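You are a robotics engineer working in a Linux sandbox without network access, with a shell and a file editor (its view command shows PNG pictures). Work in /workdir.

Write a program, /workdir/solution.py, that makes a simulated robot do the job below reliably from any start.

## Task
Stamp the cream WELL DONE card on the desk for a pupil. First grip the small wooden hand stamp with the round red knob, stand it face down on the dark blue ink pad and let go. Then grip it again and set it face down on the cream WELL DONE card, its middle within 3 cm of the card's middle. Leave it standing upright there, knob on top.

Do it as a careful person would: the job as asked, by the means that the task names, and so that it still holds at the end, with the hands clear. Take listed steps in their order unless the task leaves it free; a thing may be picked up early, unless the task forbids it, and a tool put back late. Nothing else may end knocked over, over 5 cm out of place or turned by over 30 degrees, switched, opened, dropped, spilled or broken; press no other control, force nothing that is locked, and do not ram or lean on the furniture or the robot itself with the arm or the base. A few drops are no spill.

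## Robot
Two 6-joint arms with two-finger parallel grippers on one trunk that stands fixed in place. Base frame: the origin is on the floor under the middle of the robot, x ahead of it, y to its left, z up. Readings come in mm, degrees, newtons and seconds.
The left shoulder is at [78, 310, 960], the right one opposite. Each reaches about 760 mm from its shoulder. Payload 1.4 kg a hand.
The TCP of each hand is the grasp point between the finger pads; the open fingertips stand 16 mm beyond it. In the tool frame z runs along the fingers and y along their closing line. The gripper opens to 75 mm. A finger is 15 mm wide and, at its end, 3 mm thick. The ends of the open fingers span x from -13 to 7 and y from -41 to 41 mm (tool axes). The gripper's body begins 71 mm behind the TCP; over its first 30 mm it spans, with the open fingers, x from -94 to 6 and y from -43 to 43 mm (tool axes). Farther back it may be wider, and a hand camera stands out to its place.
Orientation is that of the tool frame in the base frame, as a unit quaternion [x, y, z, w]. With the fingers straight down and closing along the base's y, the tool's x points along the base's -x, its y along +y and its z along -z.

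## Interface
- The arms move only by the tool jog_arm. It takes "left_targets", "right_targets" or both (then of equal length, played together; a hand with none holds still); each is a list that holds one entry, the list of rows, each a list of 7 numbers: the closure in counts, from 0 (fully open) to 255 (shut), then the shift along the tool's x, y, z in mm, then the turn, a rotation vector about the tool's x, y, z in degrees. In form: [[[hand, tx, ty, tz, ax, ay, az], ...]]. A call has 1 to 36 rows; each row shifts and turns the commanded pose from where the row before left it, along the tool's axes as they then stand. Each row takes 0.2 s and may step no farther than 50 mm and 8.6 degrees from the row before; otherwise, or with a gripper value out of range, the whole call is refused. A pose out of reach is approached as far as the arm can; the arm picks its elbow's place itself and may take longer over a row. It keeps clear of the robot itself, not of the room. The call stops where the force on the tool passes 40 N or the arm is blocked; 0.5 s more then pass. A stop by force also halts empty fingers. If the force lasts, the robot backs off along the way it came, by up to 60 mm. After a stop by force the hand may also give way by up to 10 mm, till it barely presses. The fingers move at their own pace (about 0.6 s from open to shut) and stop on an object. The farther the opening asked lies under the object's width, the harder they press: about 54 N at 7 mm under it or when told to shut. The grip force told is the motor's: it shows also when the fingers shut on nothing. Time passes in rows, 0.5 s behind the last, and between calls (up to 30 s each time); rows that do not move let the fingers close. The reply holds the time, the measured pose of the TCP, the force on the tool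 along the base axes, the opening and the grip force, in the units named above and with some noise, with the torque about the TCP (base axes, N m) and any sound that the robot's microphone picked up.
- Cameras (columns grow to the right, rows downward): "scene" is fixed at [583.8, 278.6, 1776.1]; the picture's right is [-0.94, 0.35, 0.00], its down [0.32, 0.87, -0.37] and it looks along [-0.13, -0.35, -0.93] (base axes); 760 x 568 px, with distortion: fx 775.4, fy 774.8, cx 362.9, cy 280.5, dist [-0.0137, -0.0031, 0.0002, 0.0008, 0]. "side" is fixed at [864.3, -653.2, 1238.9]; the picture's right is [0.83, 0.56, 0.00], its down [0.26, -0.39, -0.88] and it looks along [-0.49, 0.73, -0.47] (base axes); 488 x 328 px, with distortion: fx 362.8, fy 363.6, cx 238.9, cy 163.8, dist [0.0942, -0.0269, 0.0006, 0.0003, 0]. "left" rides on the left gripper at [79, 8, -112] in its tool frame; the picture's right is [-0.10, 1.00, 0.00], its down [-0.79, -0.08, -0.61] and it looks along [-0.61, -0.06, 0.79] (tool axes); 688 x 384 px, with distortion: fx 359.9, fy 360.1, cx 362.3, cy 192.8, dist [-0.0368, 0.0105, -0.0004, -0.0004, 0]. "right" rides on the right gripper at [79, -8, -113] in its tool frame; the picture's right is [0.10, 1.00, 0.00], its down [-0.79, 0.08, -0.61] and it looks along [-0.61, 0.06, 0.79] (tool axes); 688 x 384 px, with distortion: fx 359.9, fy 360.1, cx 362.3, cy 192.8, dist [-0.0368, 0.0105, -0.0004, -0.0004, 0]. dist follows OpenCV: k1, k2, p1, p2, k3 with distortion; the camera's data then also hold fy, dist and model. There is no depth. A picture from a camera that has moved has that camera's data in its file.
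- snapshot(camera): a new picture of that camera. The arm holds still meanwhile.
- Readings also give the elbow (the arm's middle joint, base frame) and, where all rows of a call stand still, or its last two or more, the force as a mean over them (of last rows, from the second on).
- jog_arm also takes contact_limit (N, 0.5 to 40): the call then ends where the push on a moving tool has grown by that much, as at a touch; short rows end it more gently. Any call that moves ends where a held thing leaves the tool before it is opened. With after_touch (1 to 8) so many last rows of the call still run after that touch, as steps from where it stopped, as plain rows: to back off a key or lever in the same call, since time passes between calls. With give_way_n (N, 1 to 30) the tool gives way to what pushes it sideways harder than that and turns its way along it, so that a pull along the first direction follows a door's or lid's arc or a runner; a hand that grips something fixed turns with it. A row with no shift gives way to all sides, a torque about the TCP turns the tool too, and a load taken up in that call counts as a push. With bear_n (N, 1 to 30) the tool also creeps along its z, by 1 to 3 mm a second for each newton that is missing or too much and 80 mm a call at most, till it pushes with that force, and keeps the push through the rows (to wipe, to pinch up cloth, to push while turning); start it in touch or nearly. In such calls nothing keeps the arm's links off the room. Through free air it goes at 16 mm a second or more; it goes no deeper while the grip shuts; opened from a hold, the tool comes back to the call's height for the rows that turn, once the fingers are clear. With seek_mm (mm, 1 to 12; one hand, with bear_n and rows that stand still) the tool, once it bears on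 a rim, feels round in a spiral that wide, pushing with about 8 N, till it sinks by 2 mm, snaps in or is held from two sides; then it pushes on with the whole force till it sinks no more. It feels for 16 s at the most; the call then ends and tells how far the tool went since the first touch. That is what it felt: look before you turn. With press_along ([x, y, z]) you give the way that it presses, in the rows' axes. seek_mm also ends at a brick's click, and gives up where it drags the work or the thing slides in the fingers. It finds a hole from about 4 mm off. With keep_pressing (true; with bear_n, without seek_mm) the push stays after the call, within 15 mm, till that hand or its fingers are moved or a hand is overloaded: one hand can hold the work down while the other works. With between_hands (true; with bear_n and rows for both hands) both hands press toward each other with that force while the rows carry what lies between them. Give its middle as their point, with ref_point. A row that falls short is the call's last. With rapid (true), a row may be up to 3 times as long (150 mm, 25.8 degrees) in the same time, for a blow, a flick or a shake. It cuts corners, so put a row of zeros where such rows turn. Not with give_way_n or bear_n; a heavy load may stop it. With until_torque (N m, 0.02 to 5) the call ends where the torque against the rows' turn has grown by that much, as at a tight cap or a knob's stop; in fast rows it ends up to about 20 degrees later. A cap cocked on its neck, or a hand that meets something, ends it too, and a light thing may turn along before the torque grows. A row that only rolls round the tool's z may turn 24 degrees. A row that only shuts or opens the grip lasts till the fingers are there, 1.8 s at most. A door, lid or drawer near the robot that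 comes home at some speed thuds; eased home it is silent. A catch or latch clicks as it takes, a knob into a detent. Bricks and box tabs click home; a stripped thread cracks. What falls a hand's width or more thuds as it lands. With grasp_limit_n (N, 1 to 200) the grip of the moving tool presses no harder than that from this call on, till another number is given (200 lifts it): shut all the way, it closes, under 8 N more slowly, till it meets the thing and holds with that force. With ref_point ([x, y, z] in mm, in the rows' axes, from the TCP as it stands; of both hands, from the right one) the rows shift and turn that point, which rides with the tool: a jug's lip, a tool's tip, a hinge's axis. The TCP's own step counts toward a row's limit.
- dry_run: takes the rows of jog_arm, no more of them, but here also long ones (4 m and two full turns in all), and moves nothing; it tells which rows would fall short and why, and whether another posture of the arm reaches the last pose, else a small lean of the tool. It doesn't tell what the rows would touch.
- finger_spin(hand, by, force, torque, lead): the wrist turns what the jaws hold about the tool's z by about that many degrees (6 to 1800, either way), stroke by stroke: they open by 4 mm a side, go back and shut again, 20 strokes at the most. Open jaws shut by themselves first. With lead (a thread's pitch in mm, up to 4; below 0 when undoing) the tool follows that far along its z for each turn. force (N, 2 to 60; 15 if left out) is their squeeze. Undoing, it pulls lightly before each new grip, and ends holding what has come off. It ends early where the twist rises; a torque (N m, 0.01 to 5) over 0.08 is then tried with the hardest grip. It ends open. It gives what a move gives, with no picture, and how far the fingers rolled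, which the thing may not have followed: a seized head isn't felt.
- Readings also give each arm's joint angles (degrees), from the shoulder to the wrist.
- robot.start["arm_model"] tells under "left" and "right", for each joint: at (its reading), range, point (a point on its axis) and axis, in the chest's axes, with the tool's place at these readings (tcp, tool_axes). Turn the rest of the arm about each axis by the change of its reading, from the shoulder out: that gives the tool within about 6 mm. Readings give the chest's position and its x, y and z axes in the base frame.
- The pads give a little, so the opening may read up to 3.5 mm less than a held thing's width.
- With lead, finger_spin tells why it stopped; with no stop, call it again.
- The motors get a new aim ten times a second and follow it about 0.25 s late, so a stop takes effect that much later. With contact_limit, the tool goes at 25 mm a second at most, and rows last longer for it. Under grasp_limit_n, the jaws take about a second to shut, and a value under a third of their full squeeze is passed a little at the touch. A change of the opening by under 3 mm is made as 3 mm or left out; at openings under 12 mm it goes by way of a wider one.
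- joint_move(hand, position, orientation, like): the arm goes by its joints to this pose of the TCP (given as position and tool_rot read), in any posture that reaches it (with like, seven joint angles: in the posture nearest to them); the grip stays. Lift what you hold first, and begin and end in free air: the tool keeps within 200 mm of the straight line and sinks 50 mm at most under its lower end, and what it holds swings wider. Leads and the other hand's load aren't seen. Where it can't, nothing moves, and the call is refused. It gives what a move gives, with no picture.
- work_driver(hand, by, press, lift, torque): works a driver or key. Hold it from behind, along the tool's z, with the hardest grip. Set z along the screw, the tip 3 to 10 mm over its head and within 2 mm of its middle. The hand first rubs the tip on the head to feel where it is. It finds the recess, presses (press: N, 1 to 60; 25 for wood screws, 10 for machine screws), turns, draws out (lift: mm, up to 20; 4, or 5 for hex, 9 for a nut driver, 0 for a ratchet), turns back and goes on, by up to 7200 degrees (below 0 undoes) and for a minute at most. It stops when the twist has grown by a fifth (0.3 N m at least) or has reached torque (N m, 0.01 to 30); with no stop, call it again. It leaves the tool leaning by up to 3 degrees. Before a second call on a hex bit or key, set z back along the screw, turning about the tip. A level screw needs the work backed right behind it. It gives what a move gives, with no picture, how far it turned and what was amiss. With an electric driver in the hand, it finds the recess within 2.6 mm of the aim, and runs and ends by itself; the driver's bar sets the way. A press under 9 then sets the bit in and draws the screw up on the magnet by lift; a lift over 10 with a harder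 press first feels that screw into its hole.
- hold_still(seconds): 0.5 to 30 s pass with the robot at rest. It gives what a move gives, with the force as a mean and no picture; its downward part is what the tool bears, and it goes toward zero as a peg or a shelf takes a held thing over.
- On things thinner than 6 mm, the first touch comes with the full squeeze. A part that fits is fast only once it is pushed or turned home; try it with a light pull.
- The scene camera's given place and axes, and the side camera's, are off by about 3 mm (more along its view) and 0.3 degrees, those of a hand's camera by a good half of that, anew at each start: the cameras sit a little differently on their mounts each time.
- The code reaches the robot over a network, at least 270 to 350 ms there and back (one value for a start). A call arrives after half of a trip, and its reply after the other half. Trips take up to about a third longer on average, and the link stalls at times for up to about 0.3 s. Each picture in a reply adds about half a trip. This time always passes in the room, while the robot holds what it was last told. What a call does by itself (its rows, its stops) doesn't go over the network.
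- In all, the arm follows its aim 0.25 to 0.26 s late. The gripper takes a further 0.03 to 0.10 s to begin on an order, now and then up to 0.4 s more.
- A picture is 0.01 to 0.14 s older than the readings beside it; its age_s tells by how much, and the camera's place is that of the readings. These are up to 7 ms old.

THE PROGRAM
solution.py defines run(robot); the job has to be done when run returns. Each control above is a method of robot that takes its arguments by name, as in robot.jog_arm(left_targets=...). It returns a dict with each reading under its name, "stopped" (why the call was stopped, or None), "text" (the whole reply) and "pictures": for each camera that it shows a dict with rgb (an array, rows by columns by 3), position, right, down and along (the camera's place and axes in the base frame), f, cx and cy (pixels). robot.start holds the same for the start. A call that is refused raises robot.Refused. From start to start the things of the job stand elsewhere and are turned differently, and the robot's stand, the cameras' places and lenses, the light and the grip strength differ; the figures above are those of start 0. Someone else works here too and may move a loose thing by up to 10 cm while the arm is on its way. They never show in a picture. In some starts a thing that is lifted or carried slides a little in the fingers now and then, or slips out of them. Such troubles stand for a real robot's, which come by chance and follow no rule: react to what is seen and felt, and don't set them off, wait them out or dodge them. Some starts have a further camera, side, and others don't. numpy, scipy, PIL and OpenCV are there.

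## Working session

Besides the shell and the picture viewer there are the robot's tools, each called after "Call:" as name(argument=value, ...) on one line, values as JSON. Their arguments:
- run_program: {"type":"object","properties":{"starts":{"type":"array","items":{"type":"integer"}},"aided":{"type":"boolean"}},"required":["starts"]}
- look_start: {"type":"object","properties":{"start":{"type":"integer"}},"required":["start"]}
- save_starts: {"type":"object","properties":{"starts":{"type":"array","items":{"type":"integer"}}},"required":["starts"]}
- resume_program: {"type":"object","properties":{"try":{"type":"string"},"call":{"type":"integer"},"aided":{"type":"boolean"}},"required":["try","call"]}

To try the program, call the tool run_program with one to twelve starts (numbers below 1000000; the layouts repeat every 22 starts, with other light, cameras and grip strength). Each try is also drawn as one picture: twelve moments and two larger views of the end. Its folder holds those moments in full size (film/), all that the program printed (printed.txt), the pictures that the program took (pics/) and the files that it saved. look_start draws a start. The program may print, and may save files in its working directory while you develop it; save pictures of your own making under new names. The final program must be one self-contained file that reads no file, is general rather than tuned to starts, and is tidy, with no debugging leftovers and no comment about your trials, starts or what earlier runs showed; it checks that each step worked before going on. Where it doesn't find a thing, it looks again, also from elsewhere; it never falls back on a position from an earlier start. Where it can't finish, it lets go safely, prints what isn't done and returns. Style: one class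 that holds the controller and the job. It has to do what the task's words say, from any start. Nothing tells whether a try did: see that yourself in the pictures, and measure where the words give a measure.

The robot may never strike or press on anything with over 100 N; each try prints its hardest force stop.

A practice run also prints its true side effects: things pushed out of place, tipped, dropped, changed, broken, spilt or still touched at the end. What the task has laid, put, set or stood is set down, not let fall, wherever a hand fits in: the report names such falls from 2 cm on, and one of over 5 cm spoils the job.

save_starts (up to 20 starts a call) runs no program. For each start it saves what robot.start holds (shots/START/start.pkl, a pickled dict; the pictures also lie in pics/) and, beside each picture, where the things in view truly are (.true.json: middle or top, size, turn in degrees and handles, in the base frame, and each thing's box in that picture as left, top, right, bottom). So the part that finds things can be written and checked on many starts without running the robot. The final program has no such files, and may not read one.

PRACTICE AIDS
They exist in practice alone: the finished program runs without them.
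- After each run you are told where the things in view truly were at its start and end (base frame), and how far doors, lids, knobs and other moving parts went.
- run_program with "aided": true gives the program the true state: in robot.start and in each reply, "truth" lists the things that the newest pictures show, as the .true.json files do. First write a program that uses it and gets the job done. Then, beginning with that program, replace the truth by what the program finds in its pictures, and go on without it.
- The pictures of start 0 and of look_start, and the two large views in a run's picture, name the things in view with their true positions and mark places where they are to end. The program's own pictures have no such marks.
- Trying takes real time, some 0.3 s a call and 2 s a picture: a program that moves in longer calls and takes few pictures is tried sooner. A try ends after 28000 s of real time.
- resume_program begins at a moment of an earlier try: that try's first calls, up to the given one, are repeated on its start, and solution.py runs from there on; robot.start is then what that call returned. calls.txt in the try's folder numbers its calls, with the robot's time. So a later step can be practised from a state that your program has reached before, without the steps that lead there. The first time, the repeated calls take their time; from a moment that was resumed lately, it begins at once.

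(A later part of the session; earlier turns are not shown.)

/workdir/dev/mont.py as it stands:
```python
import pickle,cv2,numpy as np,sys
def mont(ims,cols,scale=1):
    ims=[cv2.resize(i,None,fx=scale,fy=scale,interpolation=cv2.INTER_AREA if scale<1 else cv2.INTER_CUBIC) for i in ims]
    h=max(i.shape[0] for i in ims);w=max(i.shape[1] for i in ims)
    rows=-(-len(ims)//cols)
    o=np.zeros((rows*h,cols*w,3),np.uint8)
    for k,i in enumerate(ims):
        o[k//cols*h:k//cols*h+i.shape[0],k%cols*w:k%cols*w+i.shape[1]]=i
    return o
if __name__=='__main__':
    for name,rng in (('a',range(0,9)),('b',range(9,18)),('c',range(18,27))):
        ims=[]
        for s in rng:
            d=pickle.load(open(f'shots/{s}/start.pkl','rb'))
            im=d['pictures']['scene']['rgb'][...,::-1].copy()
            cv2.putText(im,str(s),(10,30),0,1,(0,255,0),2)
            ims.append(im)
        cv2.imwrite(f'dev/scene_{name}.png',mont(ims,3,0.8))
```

View /workdir/dev/m.png

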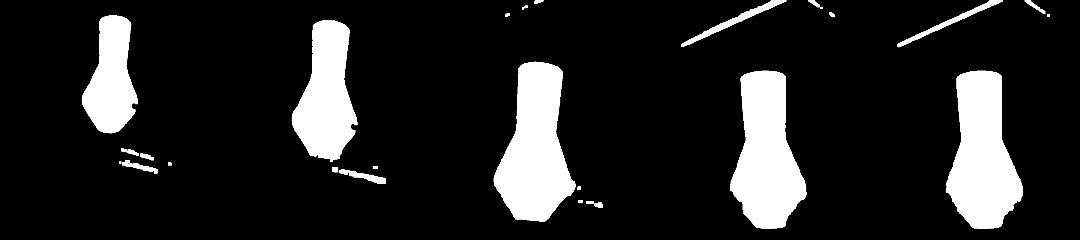

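```bash
cd /workdir; cat > dev/card.py <<'E'
import pickle,numpy as np,cv2,json
from mont import mont
np.set_printoptions(suppress=True,linewidth=200,precision=2)
def proj(c,P):
    d=P-c['position'];z=d@c['along'];x=d@c['right']/z;y=d@c['down']/z
    k1,k2,p1,p2,k3=c['dist'];r=x*x+y*y;g=1+k1*r+k2*r*r+k3*r**3
    return np.stack([c['f']*(x*g+2*p1*x*y+p2*(r+2*x*x))+c['cx'],c['fy']*(y*g+p1*(r+2*y*y)+2*p2*x*y)+c['cy']],-1)
rows={'award card':[],'ink pad':[]}
for s in range(40):
    d=pickle.load(open(f'shots/{s}/start.pkl','rb'));c=d['pictures']['scene']
    for t in json.load(open(f'shots/{s}/pics/000_scene.true.json'))['things']:
        if t['name'] in rows:
            U,V=np.meshgrid(np.arange(-80,80.),np.arange(80,-80.,-1));a=np.radians(t['yaw'])
            P=np.stack([t['centre'][0]+U*np.cos(a)-V*np.sin(a),t['centre'][1]+U*np.sin(a)+V*np.cos(a),0*U+t['foot_top_z'][1]],-1)
            uv=proj(c,P).astype(np.float32);im=cv2.remap(c['rgb'],uv[...,0],uv[...,1],cv2.INTER_LINEAR)
            rows[t['name']].append(im[...,::-1].copy())
    if s%3==0:
        a=rows['award card'][-1][...,::-1];b=rows['ink pad'][-1][...,::-1]
        print(s,np.median(a[70:90,60:100],(0,1)),np.median(a[40:120,10:25],(0,1)),np.median(b[70:90,60:100],(0,1)))
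o=[]
for k,v in rows.items(): o+=[np.mean(v,0).astype(np.uint8)]+v[0:27:3]
cv2.imwrite('dev/m.png',mont(o,10))
m=np.mean(rows['award card'],0)[:,50:110,1].mean(1);print([(80-i,int(m[i])) for i in range(10,150,2) if m[i]<m[80]-6])
E
python3 dev/card.py
```

```text
0 [177. 162. 141.] [152. 108.  61.] [ 4.  5. 36.]
3 [237. 223. 206.] [232. 174. 120.] [42. 36. 76.]
6 [255. 243. 217.] [221. 166. 105.] [25. 26. 76.]
9 [237. 216. 189.] [190. 139.  86.] [10.  9. 44.]
12 [255. 240. 211.] [215. 161. 102.] [14. 18. 56.]
15 [228. 219. 199.] [180. 139.  91.] [ 3.  6. 42.]
18 [240. 222. 194.] [145. 105.  55.] [ 8. 12. 52.]
21 [237. 220. 187.] [199. 149.  91.] [23. 24. 61.]
24 [228. 214. 181.] [178. 132.  72.] [ 9. 12. 50.]
27 [252. 248. 227.] [210. 165. 105.] [ 4.  6. 41.]
30 [192. 177. 148.] [168.  124.   71.5] [ 6.  8. 40.]
33 [250. 231. 200.] [209. 155.  92.] [ 5.  7. 41.]
36 [213. 195. 181.] [176. 128.  85.] [24.  27.  75.5]
39 [214. 194. 159.] [151.  106.5  52. ] [ 8.  7. 39.]
[(70, 152), (68, 164), (66, 177), (64, 190), (62, 201), (38, 205), (36, 195), (34, 185), (32, 180), (30, 177), (28, 182), (26, 191), (24, 200), (22, 209), (-28, 211), (-30, 207), (-32, 206), (-34, 207), (-36, 207), (-38, 206), (-40, 212), (-42, 213), (-44, 208), (-46, 206), (-48, 205), (-50, 205), (-52, 205), (-54, 209), (-56, 210), (-58, 209), (-60, 201), (-62, 189), (-64, 176), (-66, 165), (-68, 153)]
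```

View /workdir/dev/m.png

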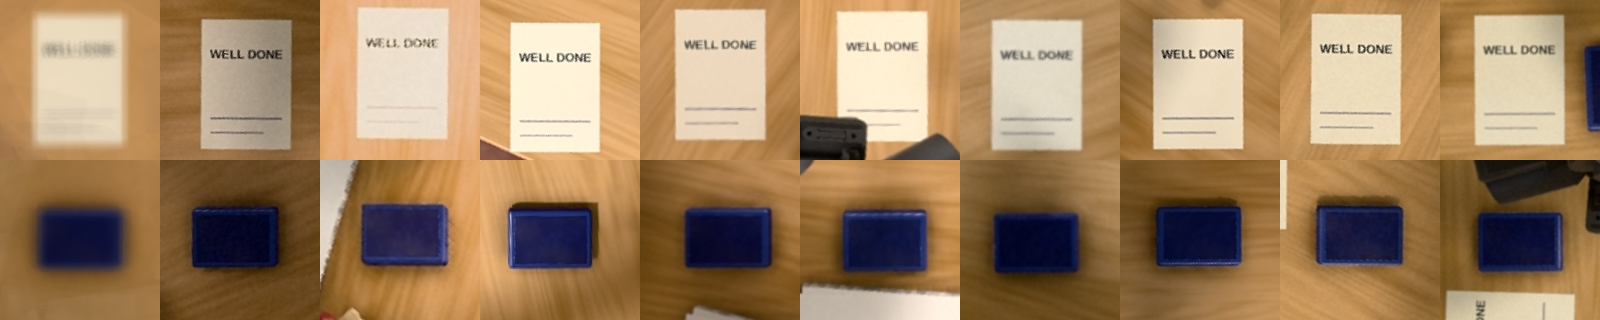

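```bash
cd /workdir; cat > dev/part1.py <<'E'
"""Ink the hand stamp on the pad, then stand it on the WELL DONE card.

Lengths are in mm and angles in degrees, in the base frame unless said otherwise. The fixed
cameras find the things; the hand camera leads the fingers to the stamp's knob.
"""
from collections import namedtuple
from types import SimpleNamespace

import cv2
import numpy as np
from scipy.ndimage import map_coordinates
from scipy.optimize import least_squares
from scipy.spatial.transform import Rotation

UP = np.array([0.0, 0.0, 1.0])

# The things.
DESK_Z = 750.0
WORK_MIDDLE, WORK_HALF = np.array([550.0, 0.0]), np.array([330.0, 480.0])
PAD_SIZE, CARD_SIZE = (85.0, 60.0, 12.0), (130.0, 90.0, 2.0)
TITLE_AT = 31.0  # from the card's middle to its line of print
KNOB_Z, KNOB_R, BLOCK_Z, BLOCK_R = 51.4, 12.6, 14.6, 20.0
HANDLE = np.array([(7.4, BLOCK_Z), (6.5, 35.0), (12.05, 49.0), (KNOB_R, KNOB_Z), (11.75, 54.1),
                   (4.7, 64.0)])  # radius and height above the stamp's face

Stamp = namedtuple("Stamp", "knob axis")  # the axis runs from the face to the knob
Slab = namedtuple("Slab", "top yaw size")  # the pad or the card; top is the middle of its top


# ---------------------------------------------------------------- geometry

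def unit(vector):
    return vector / np.linalg.norm(vector, axis=-1, keepdims=True)


def level(yaw):
    """The level direction with this heading."""
    return np.array([np.cos(np.radians(yaw)), np.sin(np.radians(yaw)), 0.0])


def heading(vector):
    return np.degrees(np.arctan2(vector[1], vector[0]))


def angle_between(a, b):
    return np.degrees(np.arccos(np.clip(a @ b, -1, 1)))


def face_of(stamp):
    return stamp.knob - KNOB_Z * stamp.axis


def inset(slab, point):
    """How far the point lies inside the slab's outline; negative outside."""
    offset = point - slab.top
    return min(slab.size[0] / 2 - abs(offset @ level(slab.yaw)),
               slab.size[1] / 2 - abs(offset @ level(slab.yaw + 90)))


# ---------------------------------------------------------------- cameras

def project(picture, points):
    """Pixels of points in space; far outside the picture for those behind the camera."""
    offset = points - picture["position"]
    depth = np.maximum(offset @ picture["along"], 1.0)
    x = np.clip(offset @ picture["right"] / depth, -1.5, 1.5)
    y = np.clip(offset @ picture["down"] / depth, -1.5, 1.5)
    k1, k2, p1, p2, k3 = picture.get("dist", np.zeros(5))
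    r2 = x * x + y * y
    gain = 1 + r2 * (k1 + r2 * (k2 + r2 * k3))
    u = x * gain + 2 * p1 * x * y + p2 * (r2 + 2 * x * x)
    v = y * gain + 2 * p2 * x * y + p1 * (r2 + 2 * y * y)
    return np.stack([picture["f"] * u + picture["cx"],
                     picture.get("fy", picture["f"]) * v + picture["cy"]], axis=-1)


def rays(picture, pixels):
    """Lines of sight through pixels."""
    matrix = np.array([[picture["f"], 0, picture["cx"]],
                       [0, picture.get("fy", picture["f"]), picture["cy"]], [0, 0, 1]], float)
    plane = cv2.undistortPoints(np.array(pixels, float).reshape(-1, 1, 2), matrix,
                                np.array(picture.get("dist", np.zeros(5)), float))[:, 0]
    return unit(plane[:, :1] * picture["right"] + plane[:, 1:] * picture["down"] + picture["along"])


def at_height(picture, pixels, z):
    """Where the lines of sight through pixels meet the level z."""
    lines = rays(picture, pixels)
    fall = np.minimum(lines[:, 2:], -1e-3)
    return picture["position"] + lines * (z - picture["position"][2]) / fall


def colours(picture, points):
    """Red, green and blue of a grid of points in space; NaN outside the picture."""
    pixels = project(picture, points).astype(np.float32)
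    rgb = cv2.remap(picture["rgb"].astype(np.float32), pixels[..., 0], pixels[..., 1],
                    cv2.INTER_LINEAR, borderValue=(np.nan,) * 3)
    return np.moveaxis(rgb, -1, 0)


def grid(middle, half, step, yaw=0.0):
    """A level grid of points; its first index runs along the heading yaw."""
    u, v = (np.arange(-h, h + step / 2, step) for h in half)
    return middle + u[:, None, None] * level(yaw) + v[None, :, None] * level(yaw + 90)


def is_red(r, g, b):
    return (r - g - 1.5 * (g - b) > 0.06 * r + 1) & (r - g > 0.36 * r) & (r > 1.4 * b) & (r > 20)


def is_blue(r, g, b):
    return (b > 1.25 * r + 3) & (b > 1.45 * g + 3)


def is_wood(r, g, b, least=0.38):
    tint = r - b
    return (tint > least * r) & (r - g > 0.25 * tint) & (r - g < 0.6 * tint) & (r > 55)


# ---------------------------------------------------------------- finding the pad and the card

def rectangles(shade, points, size, contrast):
    """Rectangles of this size that are lighter in shade than what is round them, best first.

    Yields the share of the outline that shows, the middle and the heading.
    """
    step = np.linalg.norm(points[1, 0] - points[0, 0])
    slope = np.nan_to_num(np.gradient(cv2.GaussianBlur(shade, (0, 0), 2.5 / step), step))
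    rim = int(np.hypot(size[0], size[1]) / 2 / step) + 2
    slope = np.pad(slope * 7 / contrast, ((0, 0), (rim, rim), (rim, rim))).astype(np.float32)
    rows, columns = shade.shape
    along = np.linspace(-0.42, 0.42, 8)
    best, best_yaw = np.zeros(shade.shape, np.float32), np.zeros(shade.shape)
    for yaw in range(0, 180, 4):
        votes = np.zeros_like(best)
        for side in range(4):
            out, edge = level(yaw + 90 * side)[:2], level(yaw + 90 * side + 90)[:2]
            rise = np.tanh(np.maximum(-float(out[0]) * slope[0] - float(out[1]) * slope[1], 0))
            spots = out * size[side % 2] / 2 + along[:, None] * edge * size[1 - side % 2]
            for i, j in np.rint(spots / step).astype(int) + rim:
                votes += rise[i:i + rows, j:j + columns]
        best_yaw[votes > best] = yaw
        best = np.maximum(best, votes)
    for _ in range(8):
        peak = np.unravel_index(best.argmax(), best.shape)
        yield best[peak] / (4 * len(along)), points[peak], best_yaw[peak]
        best[np.linalg.norm(points - points[peak], axis=-1) < 25] = 0


def find_pad(picture, middle=WORK_MIDDLE, half=WORK_HALF):
    """The dark blue pad, or None."""
    points = grid(np.append(middle, DESK_Z + PAD_SIZE[2] / 2), half, 2.0)
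    blue = is_blue(*colours(picture, points)).astype(np.float32)
    for outline, centre, yaw in rectangles(blue, points, PAD_SIZE, 0.6):
        filled = is_blue(*colours(picture, grid(centre, (39, 27), 3.0, yaw))).mean()
        DBG.append(('pad', outline, filled))
        if outline > 0.5 and filled > 0.3:
            return Slab(centre + UP * PAD_SIZE[2] / 2, yaw, PAD_SIZE)
    return None


def find_card(picture, middle=WORK_MIDDLE, half=WORK_HALF):
    """The cream card with a bold line of print across its short way, or None."""
    points = grid(np.append(middle, DESK_Z + CARD_SIZE[2]), half, 2.0)
    shade = np.log(colours(picture, points)[2] + 12)
    for outline, centre, yaw in rectangles(shade, points, CARD_SIZE, 0.3):
        r, g, b = np.nan_to_num(colours(picture, grid(centre, (60, 38), 2.0, yaw)))
        paper = np.percentile(g, 70)
        cream = ((r - b > 0.03 * r) & (r - b < 0.42 * r) & (g > 0.45 * paper)).mean()
        ink = 1 - (g + 1) / (cv2.morphologyEx(g, cv2.MORPH_CLOSE, np.ones((9, 1))) + 1)
        across = np.percentile(cv2.blur(ink, (5, 4)), 35, axis=1)
        way = abs(np.linspace(-60, 60, len(across)))
        title = across[abs(way - TITLE_AT) < 5].max() - np.median(across[way < 20])
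        DBG.append(('card', outline, cream, title, centre[:2]))
        if outline > 0.55 and cream > 0.5 and title > 0.06:
            return Slab(centre, yaw, CARD_SIZE)
    return None


# ---------------------------------------------------------------- finding the stamp

def handle_distances(step):
    """Signed distance to the handle's surface, tabled over radius and height."""
    corners = np.vstack([(-5, HANDLE[0, 1]), HANDLE, (-5, HANDLE[-1, 1])])
    radius, height = np.mgrid[0:50:step, 0:100:step]
    offset = np.stack([radius, height], axis=-1)[:, :, None] - corners[:-1]
    sides = np.diff(corners, axis=0)
    share = np.clip((offset * sides).sum(-1) / (sides * sides).sum(-1), 0, 1)
    distance = np.linalg.norm(offset - share[..., None] * sides, axis=-1).min(-1)
    inside = radius < np.interp(height, HANDLE[:, 1], HANDLE[:, 0], left=-1, right=-1)
    return np.where(inside, -distance, distance)


TABLE_STEP = 0.4
HANDLE_TABLE = handle_distances(TABLE_STEP)


def misses(eye, lines, stamp):
    """By how much each line of sight misses the handle: zero for those along its outline."""
    middle = stamp.knob - 12 * stamp.axis - eye
    reach = (lines @ middle)[:, None] + np.arange(-28.0, 28.0)
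    points = eye - face_of(stamp) + lines[:, None] * reach[..., None]
    height = points @ stamp.axis
    radius = np.sqrt(np.maximum((points ** 2).sum(-1) - height ** 2, 0))
    cells = np.array([radius, height]) / TABLE_STEP
    return map_coordinates(HANDLE_TABLE, cells, order=1, mode="nearest").min(axis=1)


def rings(stamp, profile):
    """Points on circles round the stamp's axis, one circle for each radius and height."""
    first = unit(np.cross(stamp.axis, np.eye(3)[abs(stamp.axis).argmin()]))
    turn = np.linspace(0, 2 * np.pi, 24, endpoint=False)[:, None]
    circle = np.cos(turn) * first + np.sin(turn) * np.cross(stamp.axis, first)
    return np.array([face_of(stamp) + h * stamp.axis + r * circle for r, h in profile])


def red_mask(picture):
    """What is as red as the handle, at twice the picture's size."""
    rgb = cv2.GaussianBlur(cv2.resize(picture["rgb"].astype(np.float32), None, fx=2, fy=2),
                           (0, 0), 0.8)
    mask = is_red(*np.moveaxis(rgb, -1, 0)).astype(np.uint8)
    disc = cv2.getStructuringElement(cv2.MORPH_ELLIPSE, (5, 5))
    return cv2.morphologyEx(cv2.morphologyEx(mask, cv2.MORPH_CLOSE, disc), cv2.MORPH_OPEN, disc)


def handle_mask(picture, stamp):
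    """What the handle would cover, at twice the picture's size."""
    mask = np.zeros(2 * np.array(picture["rgb"].shape[:2]), np.uint8)
    pixels = np.rint(2 * project(picture, rings(stamp, HANDLE)) + 0.5).astype(np.int32)
    for lower, upper in zip(pixels, pixels[1:]):
        cv2.fillConvexPoly(mask, cv2.convexHull(np.vstack([lower, upper])), 1)
    return mask


def fit_handle(picture, outline, build, guess, spread):
    """Fit the stamp build(values) to points on the outline of a red mask.

    spread tells how far each value may be expected to lie from its guess.
    """
    lines = rays(picture, (outline[::max(1, len(outline) // 150)] - 0.5) / 2)
    guess, spread = np.array(guess, float), np.array(spread, float)

    def errors(change, slack):
        miss = misses(picture["position"], lines, build(guess + change * spread)) / slack
        return np.append(miss / np.sqrt(1 + miss ** 2), change)

    change = np.zeros(len(guess))
    for slack in (3.0, 1.0):
        change = least_squares(errors, change, args=(slack,), max_nfev=25, ftol=1e-4).x
    return build(guess + change * spread)


def overlap(a, b):
    return np.count_nonzero(a & b) / max(np.count_nonzero(a | b), 1)


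def resting(values, floor):
    """The stamp with its knob over x, y, on the level floor, upright or tipped (x and y, rad)."""
    tip = np.append(values[2:], 0) if len(values) > 2 else np.zeros(3)
    axis = Rotation.from_rotvec(np.cross(UP, tip)).apply(UP)
    height = max(KNOB_Z * axis[2] + BLOCK_R * np.hypot(*axis[:2]), KNOB_R)
    return Stamp(np.append(values[:2], floor + height), axis)


def find_stamp(picture, pad):
    """The stamp, standing or lying: a red patch of the handle's shape on a wooden block."""
    red = red_mask(picture)
    best, best_score = None, 0.68
    for contour in cv2.findContours(red, cv2.RETR_LIST, cv2.CHAIN_APPROX_NONE)[0]:
        outline = contour[:, 0]
        spot = at_height(picture, outline.mean(axis=0) / 2, DESK_Z + 40)[0]
        scale = (spot - picture["position"]) @ picture["along"] / picture["f"] / 2
        if (not 300 < cv2.contourArea(contour) * scale ** 2 < 1500
                or np.any(abs(spot[:2] - WORK_MIDDLE) > WORK_HALF)):
            continue
        patch = cv2.drawContours(np.zeros_like(red), [contour], 0, 1, -1)
        floor = pad.top[2] if pad and inset(pad, spot) > 0 else DESK_Z
        flat = at_height(picture, outline / 2, floor + KNOB_R)[:, :2]
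        length = np.linalg.eigh(np.cov(flat.T))[1][:, 1]
        guesses = [spot[:2]] + [np.append(flat.mean(axis=0) + 12 * way, 1.5 * way)
                                for way in (length, -length)]
        for guess in guesses:
            stamp = fit_handle(picture, outline, lambda values: resting(values, floor), guess,
                               (30, 30, 1, 1)[:len(guess)])
            r, g, b = colours(picture, rings(stamp, [(11, BLOCK_Z), (14, BLOCK_Z)]))
            wooden = is_wood(r, g, b, 0.2).sum() / max((~is_red(r, g, b)).sum(), 1)
            score = overlap(handle_mask(picture, stamp), patch) - 0.04 * (len(guess) - 2)
            DBG.append(('stamp', score, wooden, len(guess), stamp.knob.round(), angle_between(stamp.axis, UP)))
            if wooden > 0.45 and score > best_score:
                best, best_score = stamp, score
    return best


def sight_stamp(picture, expected, leeway):
    """The stamp in a close view, within about leeway of where it is expected, or None."""
    red, model = red_mask(picture), handle_mask(picture, expected)
    depth = (expected.knob - picture["position"]) @ picture["along"]
    if depth < 50 or not model.any():
        return None
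    per_mm = 2 * picture["f"] / depth
    halo = np.ones((2 * int(4 * per_mm) + 1,) * 2, np.uint8)
    pattern = 2.0 * model - cv2.dilate(model, halo)
    x, y, width, height = cv2.boundingRect(cv2.dilate(model, halo))
    reach = int(leeway * per_mm)
    window = np.pad(red, reach)[y:y + height + 2 * reach, x:x + width + 2 * reach]
    match = cv2.matchTemplate(window.astype(np.float32),
                              pattern[y:y + height, x:x + width].astype(np.float32), cv2.TM_CCORR)
    across, down = (np.array(cv2.minMaxLoc(match)[3]) - reach) / per_mm
    stamp = Stamp(expected.knob + across * picture["right"] + down * picture["down"], expected.axis)

    edge = red - cv2.erode(red, np.ones((3, 3), np.uint8))
    sideways = np.linalg.svd(expected.axis[None])[2][1:]
    for _ in range(2):
        outline = np.argwhere(edge & cv2.dilate(handle_mask(picture, stamp), halo))[:, ::-1]
        if len(outline) < 40:
            return None
        stamp = fit_handle(picture, outline,
                           lambda v, axis=stamp.axis: Stamp(v[:3], unit(axis + v[3:] @ sideways)),
                           np.append(stamp.knob, (0, 0)), (15, 15, 15, 0.15, 0.15))
    model = handle_mask(picture, stamp)
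    DBG.append(('sight', overlap(model, red & cv2.dilate(model, halo))))
    return stamp if overlap(model, red & cv2.dilate(model, halo)) > 0.65 else None
E
cat > dev/evalp.py <<'E'
import pickle,json,sys,time,os,numpy as np
DBG=[]
exec(open('/workdir/dev/part1.py').read())
np.set_printoptions(suppress=True,linewidth=200,precision=1)
cam=sys.argv[1]; verbose=len(sys.argv)>3
def fmt(d): return [tuple(round(float(x),2) if isinstance(x,(float,np.floating)) else (x.tolist() if isinstance(x,np.ndarray) else x) for x in e) for e in d]
for s in eval(sys.argv[2]):
    d=pickle.load(open(f'shots/{s}/start.pkl','rb'))
    if cam not in d['pictures']: continue
    c=d['pictures'][cam]
    th={t['name']:t for k in d['pictures'] for t in json.load(open(f'shots/{s}/pics/000_{k}.true.json'))['things']}
    DBG.clear();t0=time.time()
    pad=find_pad(c);card=find_card(c);st=find_stamp(c,pad)
    e=lambda p,n:None if p is None else (p[0][:2]-th[n]['centre'][:2]).round().tolist()
    last=lambda k:fmt([x for x in DBG if x[0]==k][-1:])[0][1:4] if any(x[0]==k for x in DBG) else ''
    ss=sorted([x for x in DBG if x[0]=='stamp'],key=lambda x:-x[1])
    true=[x for x in ss if np.linalg.norm(x[4][:2]-th['marking stamp']['centre'][:2])<70];false=[x for x in ss if np.linalg.norm(x[4][:2]-th['marking stamp']['centre'][:2])>=70]
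    print(s,'pad',e(pad,'ink pad'),last('pad'),'card',e(card,'award card'),last('card'),'st',e(st,'marking stamp'),st and round(angle_between(st.axis,UP)),[x[1:3] for x in fmt(true[:1])],[x[1:3] for x in fmt(false[:1])],round(time.time()-t0,1))
    if verbose: print(fmt(DBG))
E
python3 dev/evalp.py scene "range(40)"
```

```text
0 pad [-4.0, -6.0] (0.91, 1.0) card [-4.0, -5.0] (0.99, 0.98, 0.3) st [-4.0, -5.0] 0 [(0.92, 0.96)] [] 0.8
1 pad [6.0, 2.0] (0.88, 1.0) card [4.0, 2.0] (0.98, 0.99, 0.25) st [1.0, 3.0] 0 [(0.87, 0.96)] [(0.63, 0.0)] 2.5
2 pad [0.0, 3.0] (0.89, 1.0) card [-2.0, 3.0] (0.96, 0.99, 0.28) st [-1.0, 3.0] 0 [(0.87, 0.97)] [(0.61, 0.0)] 1.7
3 pad [1.0, -9.0] (0.91, 1.0) card [-1.0, -8.0] (0.8, 1.0, 0.18) st [0.0, -8.0] 0 [(0.88, 1.0)] [(0.66, 0.0)] 3.1
4 pad [3.0, -2.0] (0.91, 1.0) card [2.0, 1.0] (0.93, 1.0, 0.18) st [2.0, -0.0] 0 [(0.88, 0.94)] [(0.55, 0.0)] 2.2
5 pad [-4.0, 2.0] (0.87, 1.0) card [-4.0, 0.0] (0.94, 1.0, 0.19) st [-6.0, -0.0] 0 [(0.88, 0.97)] [(0.56, 0.0)] 1.4
6 pad [-9.0, 1.0] (0.86, 0.99) card [-8.0, 2.0] (0.97, 0.99, 0.27) st [-11.0, 1.0] 0 [(0.85, 1.0)] [(0.73, 0.0)] 2.4
7 pad [-2.0, 1.0] (0.92, 1.0) card [-4.0, 2.0] (0.98, 0.99, 0.27) st [-7.0, 1.0] 0 [(0.78, 1.0)] [(0.56, 0.0)] 1.8
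8 pad [2.0, 4.0] (0.89, 1.0) card [1.0, 4.0] (0.99, 1.0, 0.23) st [-1.0, 4.0] 0 [(0.78, 0.97)] [(0.53, 0.25)] 3.1
9 pad [-3.0, 5.0] (0.91, 1.0) card [-3.0, 4.0] (0.97, 1.0, 0.24) st [-4.0, 6.0] 0 [(0.79, 0.97)] [(0.28, 0.78)] 1.4
10 pad [-2.0, 3.0] (0.9, 1.0) card [-2.0, 2.0] (0.94, 0.99, 0.22) st [-4.0, 2.0] 0 [(0.89, 0.88)] [(0.66, 0.18)] 1.9
11 pad [5.0, -3.0] (0.91, 1.0) card [4.0, -2.0] (0.98, 1.0, 0.24) st [4.0, -2.0] 0 [(0.85, 0.9)] [(0.34, 0.65)] 1.6
12 pad [2.0, 4.0] (0.9, 1.0) card [1.0, 4.0] (0.92, 0.96, 0.2) st [0.0, 4.0] 0 [(0.85, 1.0)] [(0.52, 0.0)] 3.0
13 pad [6.0, -1.0] (0.91, 1.0) card [5.0, 0.0] (0.98, 1.0, 0.24) st [3.0, -2.0] 0 [(0.68, 0.97)] [(0.59, 0.03)] 2.9
14 pad [0.0, 4.0] (0.86, 1.0) card [-3.0, 6.0] (0.99, 1.0, 0.27) st [-4.0, 4.0] 0 [(0.85, 0.97)] [] 0.9
15 pad [4.0, -4.0] (0.9, 1.0) card [3.0, -5.0] (0.97, 1.0, 0.24) st [1.0, -4.0] 0 [(0.82, 0.97)] [(0.59, 0.0)] 3.0
16 pad [0.0, 3.0] (0.92, 1.0) card [-1.0, 2.0] (0.99, 1.0, 0.23) st [-1.0, 4.0] 0 [(0.8, 1.0)] [(0.3, 1.0)] 1.1
17 pad [0.0, -4.0] (0.9, 1.0) card [-1.0, -4.0] (0.97, 1.0, 0.21) st [-2.0, -6.0] 0 [(0.76, 1.0)] [(0.53, 0.2)] 2.1
18 pad [6.0, 0.0] (0.9, 1.0) card [5.0, 0.0] (0.99, 0.98, 0.29) st [5.0, 0.0] 0 [(0.9, 0.8)] [(0.45, 0.0)] 2.3
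19 pad [3.0, 4.0] (0.9, 1.0) card [3.0, 4.0] (0.98, 0.99, 0.24) st [1.0, 3.0] 0 [(0.79, 0.94)] [(0.55, 0.28)] 2.7
20 pad [-1.0, -1.0] (0.89, 1.0) card [-1.0, -1.0] (0.96, 0.99, 0.26) st [0.0, -2.0] 0 [(0.73, 0.93)] [(0.63, 0.0)] 2.7
21 pad [5.0, 0.0] (0.89, 1.0) card [4.0, 0.0] (0.97, 0.99, 0.27) st [5.0, -0.0] 0 [(0.87, 0.96)] [(0.57, 0.02)] 2.2
22 pad [-2.0, 2.0] (0.88, 0.98) card [-2.0, 3.0] (0.98, 0.98, 0.27) st [0.0, 3.0] 0 [(0.85, 0.97)] [(0.58, 0.53)] 6.6
23 pad [-2.0, 2.0] (0.81, 0.99) card [-2.0, 2.0] (0.95, 1.0, 0.2) st [-2.0, 2.0] 0 [(0.84, 0.93)] [(0.6, 0.12)] 2.3
24 pad [2.0, 1.0] (0.86, 0.98) card [0.0, 1.0] (0.98, 1.0, 0.23) st [-3.0, 1.0] 0 [(0.76, 0.97)] [(0.79, 0.07)] 5.0
25 pad [3.0, -5.0] (0.85, 1.0) card [3.0, -4.0] (0.96, 0.98, 0.19) st [-1.0, -6.0] 0 [(0.83, 1.0)] [(0.64, 0.35)] 3.2
26 pad [5.0, 4.0] (0.92, 1.0) card [6.0, 5.0] (0.94, 1.0, 0.23) st [4.0, 4.0] 0 [(0.81, 0.97)] [(0.63, 0.0)] 2.4
27 pad [2.0, -2.0] (0.9, 1.0) card [2.0, -2.0] (0.76, 0.8, 0.2) st [0.0, -3.0] 0 [(0.8, 1.0)] [(0.64, 0.43)] 1.6
28 pad [-5.0, 1.0] (0.9, 0.98) card [-6.0, 2.0] (0.94, 0.99, 0.21) st [-7.0, -1.0] 0 [(0.84, 1.0)] [(0.6, 0.0)] 3.5
29 pad [12.0, -5.0] (0.9, 1.0) card [10.0, -2.0] (0.94, 1.0, 0.21) st [8.0, -2.0] 0 [(0.85, 0.97)] [(0.77, 0.0)] 3.8
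30 pad [-2.0, 0.0] (0.88, 1.0) card [-3.0, 0.0] (0.99, 1.0, 0.22) st [-4.0, -2.0] 0 [(0.73, 1.0)] [(0.63, 0.0)] 2.6
31 pad [3.0, -1.0] (0.92, 1.0) card [3.0, 0.0] (0.97, 0.99, 0.25) st [3.0, 0.0] 0 [(0.84, 1.0)] [(0.3, 0.45)] 1.0
32 pad [-4.0, -3.0] (0.89, 1.0) card [-4.0, -4.0] (0.94, 0.99, 0.21) st [-8.0, -11.0] 159 [(0.84, 0.93)] [(0.63, 0.33)] 4.4
33 pad [3.0, 7.0] (0.9, 1.0) card [2.0, 6.0] (0.97, 1.0, 0.22) st [-1.0, 6.0] 0 [(0.8, 0.97)] [(0.49, 0.0)] 2.7
34 pad [-4.0, 8.0] (0.89, 1.0) card [-5.0, 10.0] (0.82, 0.95, 0.23) st [-5.0, 4.0] 0 [(0.83, 0.97)] [(0.43, 0.0)] 1.7
35 pad [8.0, -1.0] (0.85, 0.98) card [7.0, 0.0] (0.95, 0.99, 0.21) st [6.0, 1.0] 0 [(0.93, 0.93)] [(0.63, 0.14)] 1.8
36 pad [-4.0, 0.0] (0.89, 1.0) card [-5.0, 0.0] (0.99, 1.0, 0.21) st [-5.0, -0.0] 0 [(0.92, 0.9)] [(0.58, 0.29)] 1.9
37 pad [2.0, 4.0] (0.9, 1.0) card [3.0, 3.0] (0.97, 0.99, 0.24) st [2.0, 2.0] 0 [(0.84, 1.0)] [(0.64, 0.18)] 3.8
38 pad [-6.0, -1.0] (0.88, 1.0) card [-7.0, -2.0] (0.98, 1.0, 0.23) st [-9.0, -1.0] 0 [(0.84, 0.97)] [(0.56, 0.36)] 2.1
39 pad [0.0, -2.0] (0.88, 1.0) card [-1.0, -2.0] (0.99, 0.99, 0.24) st [-4.0, -4.0] 0 [(0.72, 0.97)] [(0.53, 0.47)] 3.0
```

```bash
cd /workdir; cat > dev/masks.py <<'E'
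import pickle,json,sys,numpy as np
from mont import mont
DBG=[]
exec(open('/workdir/dev/part1.py').read())
a=[];b=[]
for s in eval(sys.argv[1]):
    d=pickle.load(open(f'shots/{s}/start.pkl','rb'));c=d['pictures']['scene']
    t=[t for t in json.load(open(f'shots/{s}/pics/000_scene.true.json'))['things'] if t['name']=='marking stamp'][0]
    u,v=project(c,np.array(t['centre'])).astype(int);r=20
    a.append(cv2.resize(c['rgb'][v-r:v+r,u-r:u+r,::-1],(160,160),interpolation=cv2.INTER_NEAREST))
    st=find_stamp(c,None);m=red_mask(c);h=handle_mask(c,st) if st else 0*m
    b.append(cv2.resize(np.dstack([0*m,h*255,m*255])[2*(v-r):2*(v+r),2*(u-r):2*(u+r)],(160,160),interpolation=cv2.INTER_NEAREST))
cv2.imwrite('dev/m.png',mont(a+b,len(a)))
E
python3 dev/masks.py "[13,20,30,39,24,32,7,8,17]"
```

```text
(no output)
```

View /workdir/dev/m.png

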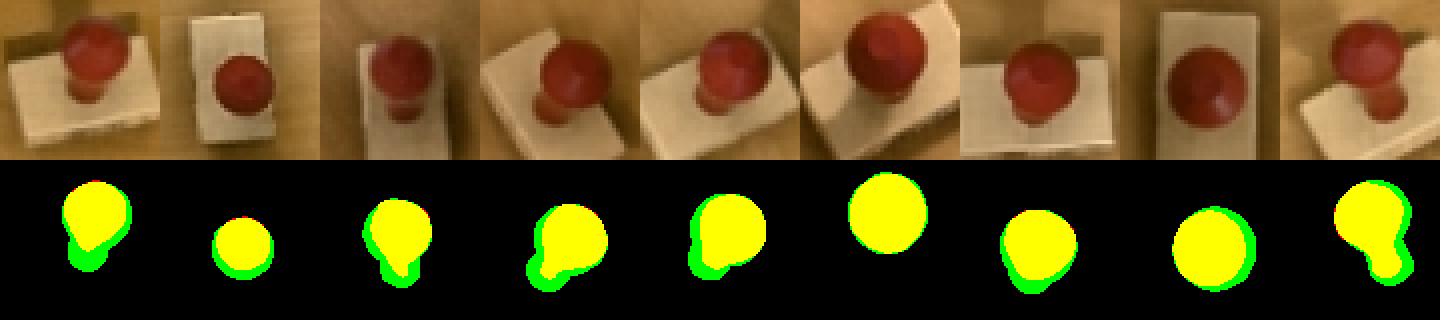

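```bash
cd /workdir; python3 - <<'E'
s=open('dev/part1.py').read()
s=s.replace("(r - g > 0.36 * r)","(r - g > 0.3 * r)")
s=s.replace("""    return cv2.morphologyEx(cv2.morphologyEx(mask, cv2.MORPH_CLOSE, disc), cv2.MORPH_OPEN, disc)
""","""    mask = cv2.morphologyEx(cv2.morphologyEx(mask, cv2.MORPH_OPEN, disc), cv2.MORPH_CLOSE, disc)
    return cv2.dilate(mask, np.ones((3, 3), np.uint8))  # takes in the blurred rim
""")
s=s.replace("""    best, best_score = None, 0.68
""","""    wood = is_wood(*np.moveaxis(picture["rgb"].astype(np.float32), -1, 0), 0.2)
    best, best_score = None, 0.68
""")
s=s.replace("""        floor = pad.top[2] if""","""        around = cv2.dilate(patch[::2, ::2], np.ones((7, 7), np.uint8)) > patch[::2, ::2]
        if wood[around].mean() < 0.2 or red[patch > 0].mean() < 0.8:
            continue
        DBG.append(('around', wood[around].mean(), np.median(picture['rgb'][patch[::2, ::2] > 0], axis=0), spot.round()))
        floor = pad.top[2] if""")
s=s.replace("if wooden > 0.45 and score > best_score:","if wooden > 0.45 and stamp.axis[2] > -0.5 and score > best_score:")
open('dev/part1.py','w').write(s)
s=open('dev/evalp.py').read()
s=s.replace("print(s,'pad',e(pad,'ink pad'),last('pad'),'card',e(card,'award card'),last('card'),","print(s,'pad',e(pad,'ink pad'),'card',e(card,'award card'),").replace(",round(time.time()-t0,1))",",round(time.time()-t0,1),[(round(float(x[1]),2),x[2].astype(int).tolist()) for x in DBG if x[0]=='around'][:3])")
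open('dev/evalp.py','w').write(s)
E
python3 dev/evalp.py scene "range(40)" | tr -d ' ' 
```

```text
0pad[-4.0,-6.0]card[-4.0,-5.0]st[-4.0,-5.0]0[(0.94,0.96)][]1.0[(1.0,[106,33,17])]
1pad[6.0,2.0]card[4.0,2.0]st[2.0,3.0]0[(0.95,0.96)][]1.2[(1.0,[109,30,13])]
2pad[0.0,3.0]card[-2.0,3.0]st[-1.0,3.0]0[(0.92,1.0)][(0.41,0.93)]1.7[(0.99,[145,54,32]),(0.42,[99,44,14])]
3pad[1.0,-9.0]card[-1.0,-8.0]st[1.0,-8.0]0[(0.91,1.0)][(0.57,0.46)]2.3[(0.47,[55,30,18]),(0.34,[41,26,19]),(0.47,[45,27,18])]
4pad[3.0,-2.0]card[2.0,1.0]st[3.0,-1.0]0[(0.93,0.97)][]0.9[(0.98,[147,59,38])]
5pad[-4.0,2.0]card[-4.0,0.0]st[-6.0,0.0]0[(0.96,1.0)][]0.8[(0.98,[156,54,27])]
6pad[-9.0,1.0]card[-8.0,2.0]st[-10.0,0.0]0[(0.95,0.97)][]0.9[(0.97,[133,43,19])]
7pad[-2.0,1.0]card[-4.0,2.0]st[-5.0,1.0]0[(0.9,1.0)][]0.8[(1.0,[120,41,17])]
8pad[2.0,4.0]card[1.0,4.0]st[1.0,3.0]0[(0.9,0.87)][(0.6,0.35)]2.8[(0.98,[98,33,11]),(0.5,[34,13,1]),(0.27,[117,70,45])]
9pad[-3.0,5.0]card[-3.0,4.0]st[-4.0,5.0]0[(0.89,1.0)][(0.41,0.57)]1.5[(0.97,[96,33,14]),(0.46,[66,26,5])]
10pad[-2.0,3.0]card[-2.0,2.0]st[-3.0,2.0]0[(0.97,0.84)][(0.65,0.41)]1.8[(0.99,[118,37,18]),(0.48,[137,93,72])]
11pad[5.0,-3.0]card[4.0,-2.0]st[3.0,-2.0]0[(0.95,1.0)][(0.43,0.59)]1.4[(0.97,[118,39,21]),(0.45,[81,37,14])]
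12pad[2.0,4.0]card[1.0,4.0]st[1.0,5.0]0[(0.91,0.97)][]0.9[(1.0,[124,51,27])]
13pad[6.0,-1.0]card[5.0,0.0]st[5.0,-1.0]0[(0.81,0.97)][(0.48,0.6)]1.5[(0.2,[101,57,34]),(0.97,[128,47,20])]
14pad[0.0,4.0]card[-3.0,6.0]st[-3.0,4.0]0[(0.91,1.0)][(0.38,1.0)]1.2[(0.99,[115,39,19]),(0.42,[31,11,1])]
15pad[4.0,-4.0]card[3.0,-5.0]st[2.0,-5.0]0[(0.96,0.9)][]0.9[(1.0,[104,34,14])]
16pad[0.0,3.0]card[-1.0,2.0]st[-2.0,3.0]0[(0.9,1.0)][(0.47,0.59)]1.4[(0.99,[108,41,21]),(0.47,[60,26,7])]
17pad[0.0,-4.0]card[-1.0,-4.0]st[-1.0,-5.0]0[(0.88,1.0)][]1.0[(0.99,[128,51,24])]
18pad[6.0,0.0]card[5.0,0.0]st[4.0,-0.0]0[(0.97,0.83)][(0.37,0.67)]1.1[(0.99,[118,36,18]),(0.47,[106,64,48])]
19pad[3.0,4.0]card[3.0,4.0]st[3.0,3.0]0[(0.89,0.97)][(0.41,0.34)]1.5[(0.43,[111,65,44]),(1.0,[122,45,23])]
20pad[-1.0,-1.0]card[-1.0,-1.0]st[-1.0,-2.0]0[(0.9,0.97)][(0.44,0.45)]2.0[(1.0,[103,36,12]),(0.43,[120,78,60]),(0.24,[31,12,2])]
21pad[5.0,0.0]card[4.0,0.0]st[4.0,0.0]0[(0.96,1.0)][(0.37,0.67)]1.5[(0.99,[115,42,21]),(0.43,[90,51,36])]
22pad[-2.0,2.0]card[-2.0,3.0]st[-1.0,3.0]0[(0.95,1.0)][(0.49,0.57)]1.6[(0.99,[122,44,20]),(0.44,[82,35,12])]
23pad[-2.0,2.0]card[-2.0,2.0]st[-4.0,2.0]0[(0.94,0.96)][]0.8[(0.98,[133,44,19])]
24pad[2.0,1.0]card[0.0,1.0]st[-1.0,0.0]0[(0.87,0.97)][(0.62,0.17)]1.5[(0.31,[97,56,37]),(0.99,[122,44,22])]
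25pad[3.0,-5.0]card[3.0,-4.0]st[0.0,-5.0]0[(0.92,1.0)][]0.8[(0.98,[128,44,20])]
26pad[5.0,4.0]card[6.0,5.0]st[5.0,4.0]0[(0.92,0.97)][(0.5,0.58)]1.1[(1.0,[140,56,33]),(0.61,[83,39,17])]
27pad[2.0,-2.0]card[2.0,-2.0]st[2.0,-3.0]0[(0.92,0.94)][]0.7[(1.0,[135,52,31])]
28pad[-5.0,1.0]card[-6.0,2.0]st[-6.0,-0.0]0[(0.93,0.94)][(0.49,0.22)]2.4[(0.53,[30,17,16]),(0.3,[23,10,8]),(1.0,[139,56,35])]
29pad[12.0,-5.0]card[10.0,-2.0]st[9.0,-2.0]0[(0.93,0.94)][]0.7[(1.0,[132,45,29])]
30pad[-2.0,0.0]card[-3.0,0.0]st[-3.0,-2.0]0[(0.83,0.97)][]0.9[(0.99,[95,36,15])]
31pad[3.0,-1.0]card[3.0,0.0]st[4.0,0.0]0[(0.92,1.0)][(0.41,0.55)]1.2[(0.98,[126,47,23]),(0.45,[81,36,11])]
32pad[-4.0,-3.0]card[-4.0,-4.0]st[-4.0,-3.0]0[(0.92,1.0)][]1.1[(0.99,[115,38,15])]
33pad[3.0,7.0]card[2.0,6.0]st[1.0,5.0]0[(0.92,0.97)][]1.0[(0.99,[129,43,21])]
34pad[-4.0,8.0]card[-5.0,10.0]st[-4.0,5.0]0[(0.91,0.95)][(0.5,0.56)]1.3[(0.47,[71,33,13]),(0.99,[110,42,23])]
35pad[8.0,-1.0]card[7.0,0.0]st[6.0,1.0]0[(0.93,0.97)][]0.8[(1.0,[152,49,19])]
36pad[-4.0,0.0]card[-5.0,0.0]st[-5.0,-1.0]0[(0.93,0.96)][(0.56,0.33)]1.7[(0.97,[103,35,21]),(0.42,[73,34,25])]
37pad[2.0,4.0]card[3.0,3.0]st[2.0,2.0]0[(0.9,0.94)][(0.65,0.41)]1.4[(0.29,[119,78,61]),(0.99,[125,45,20])]
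38pad[-6.0,-1.0]card[-7.0,-2.0]st[-8.0,-1.0]0[(0.92,0.97)][]0.9[(1.0,[132,42,19])]
39pad[0.0,-2.0]card[-1.0,-2.0]st[-3.0,-3.0]0[(0.84,1.0)][(0.37,0.38)]1.8[(0.39,[83,42,20]),(0.98,[105,36,9])]
```

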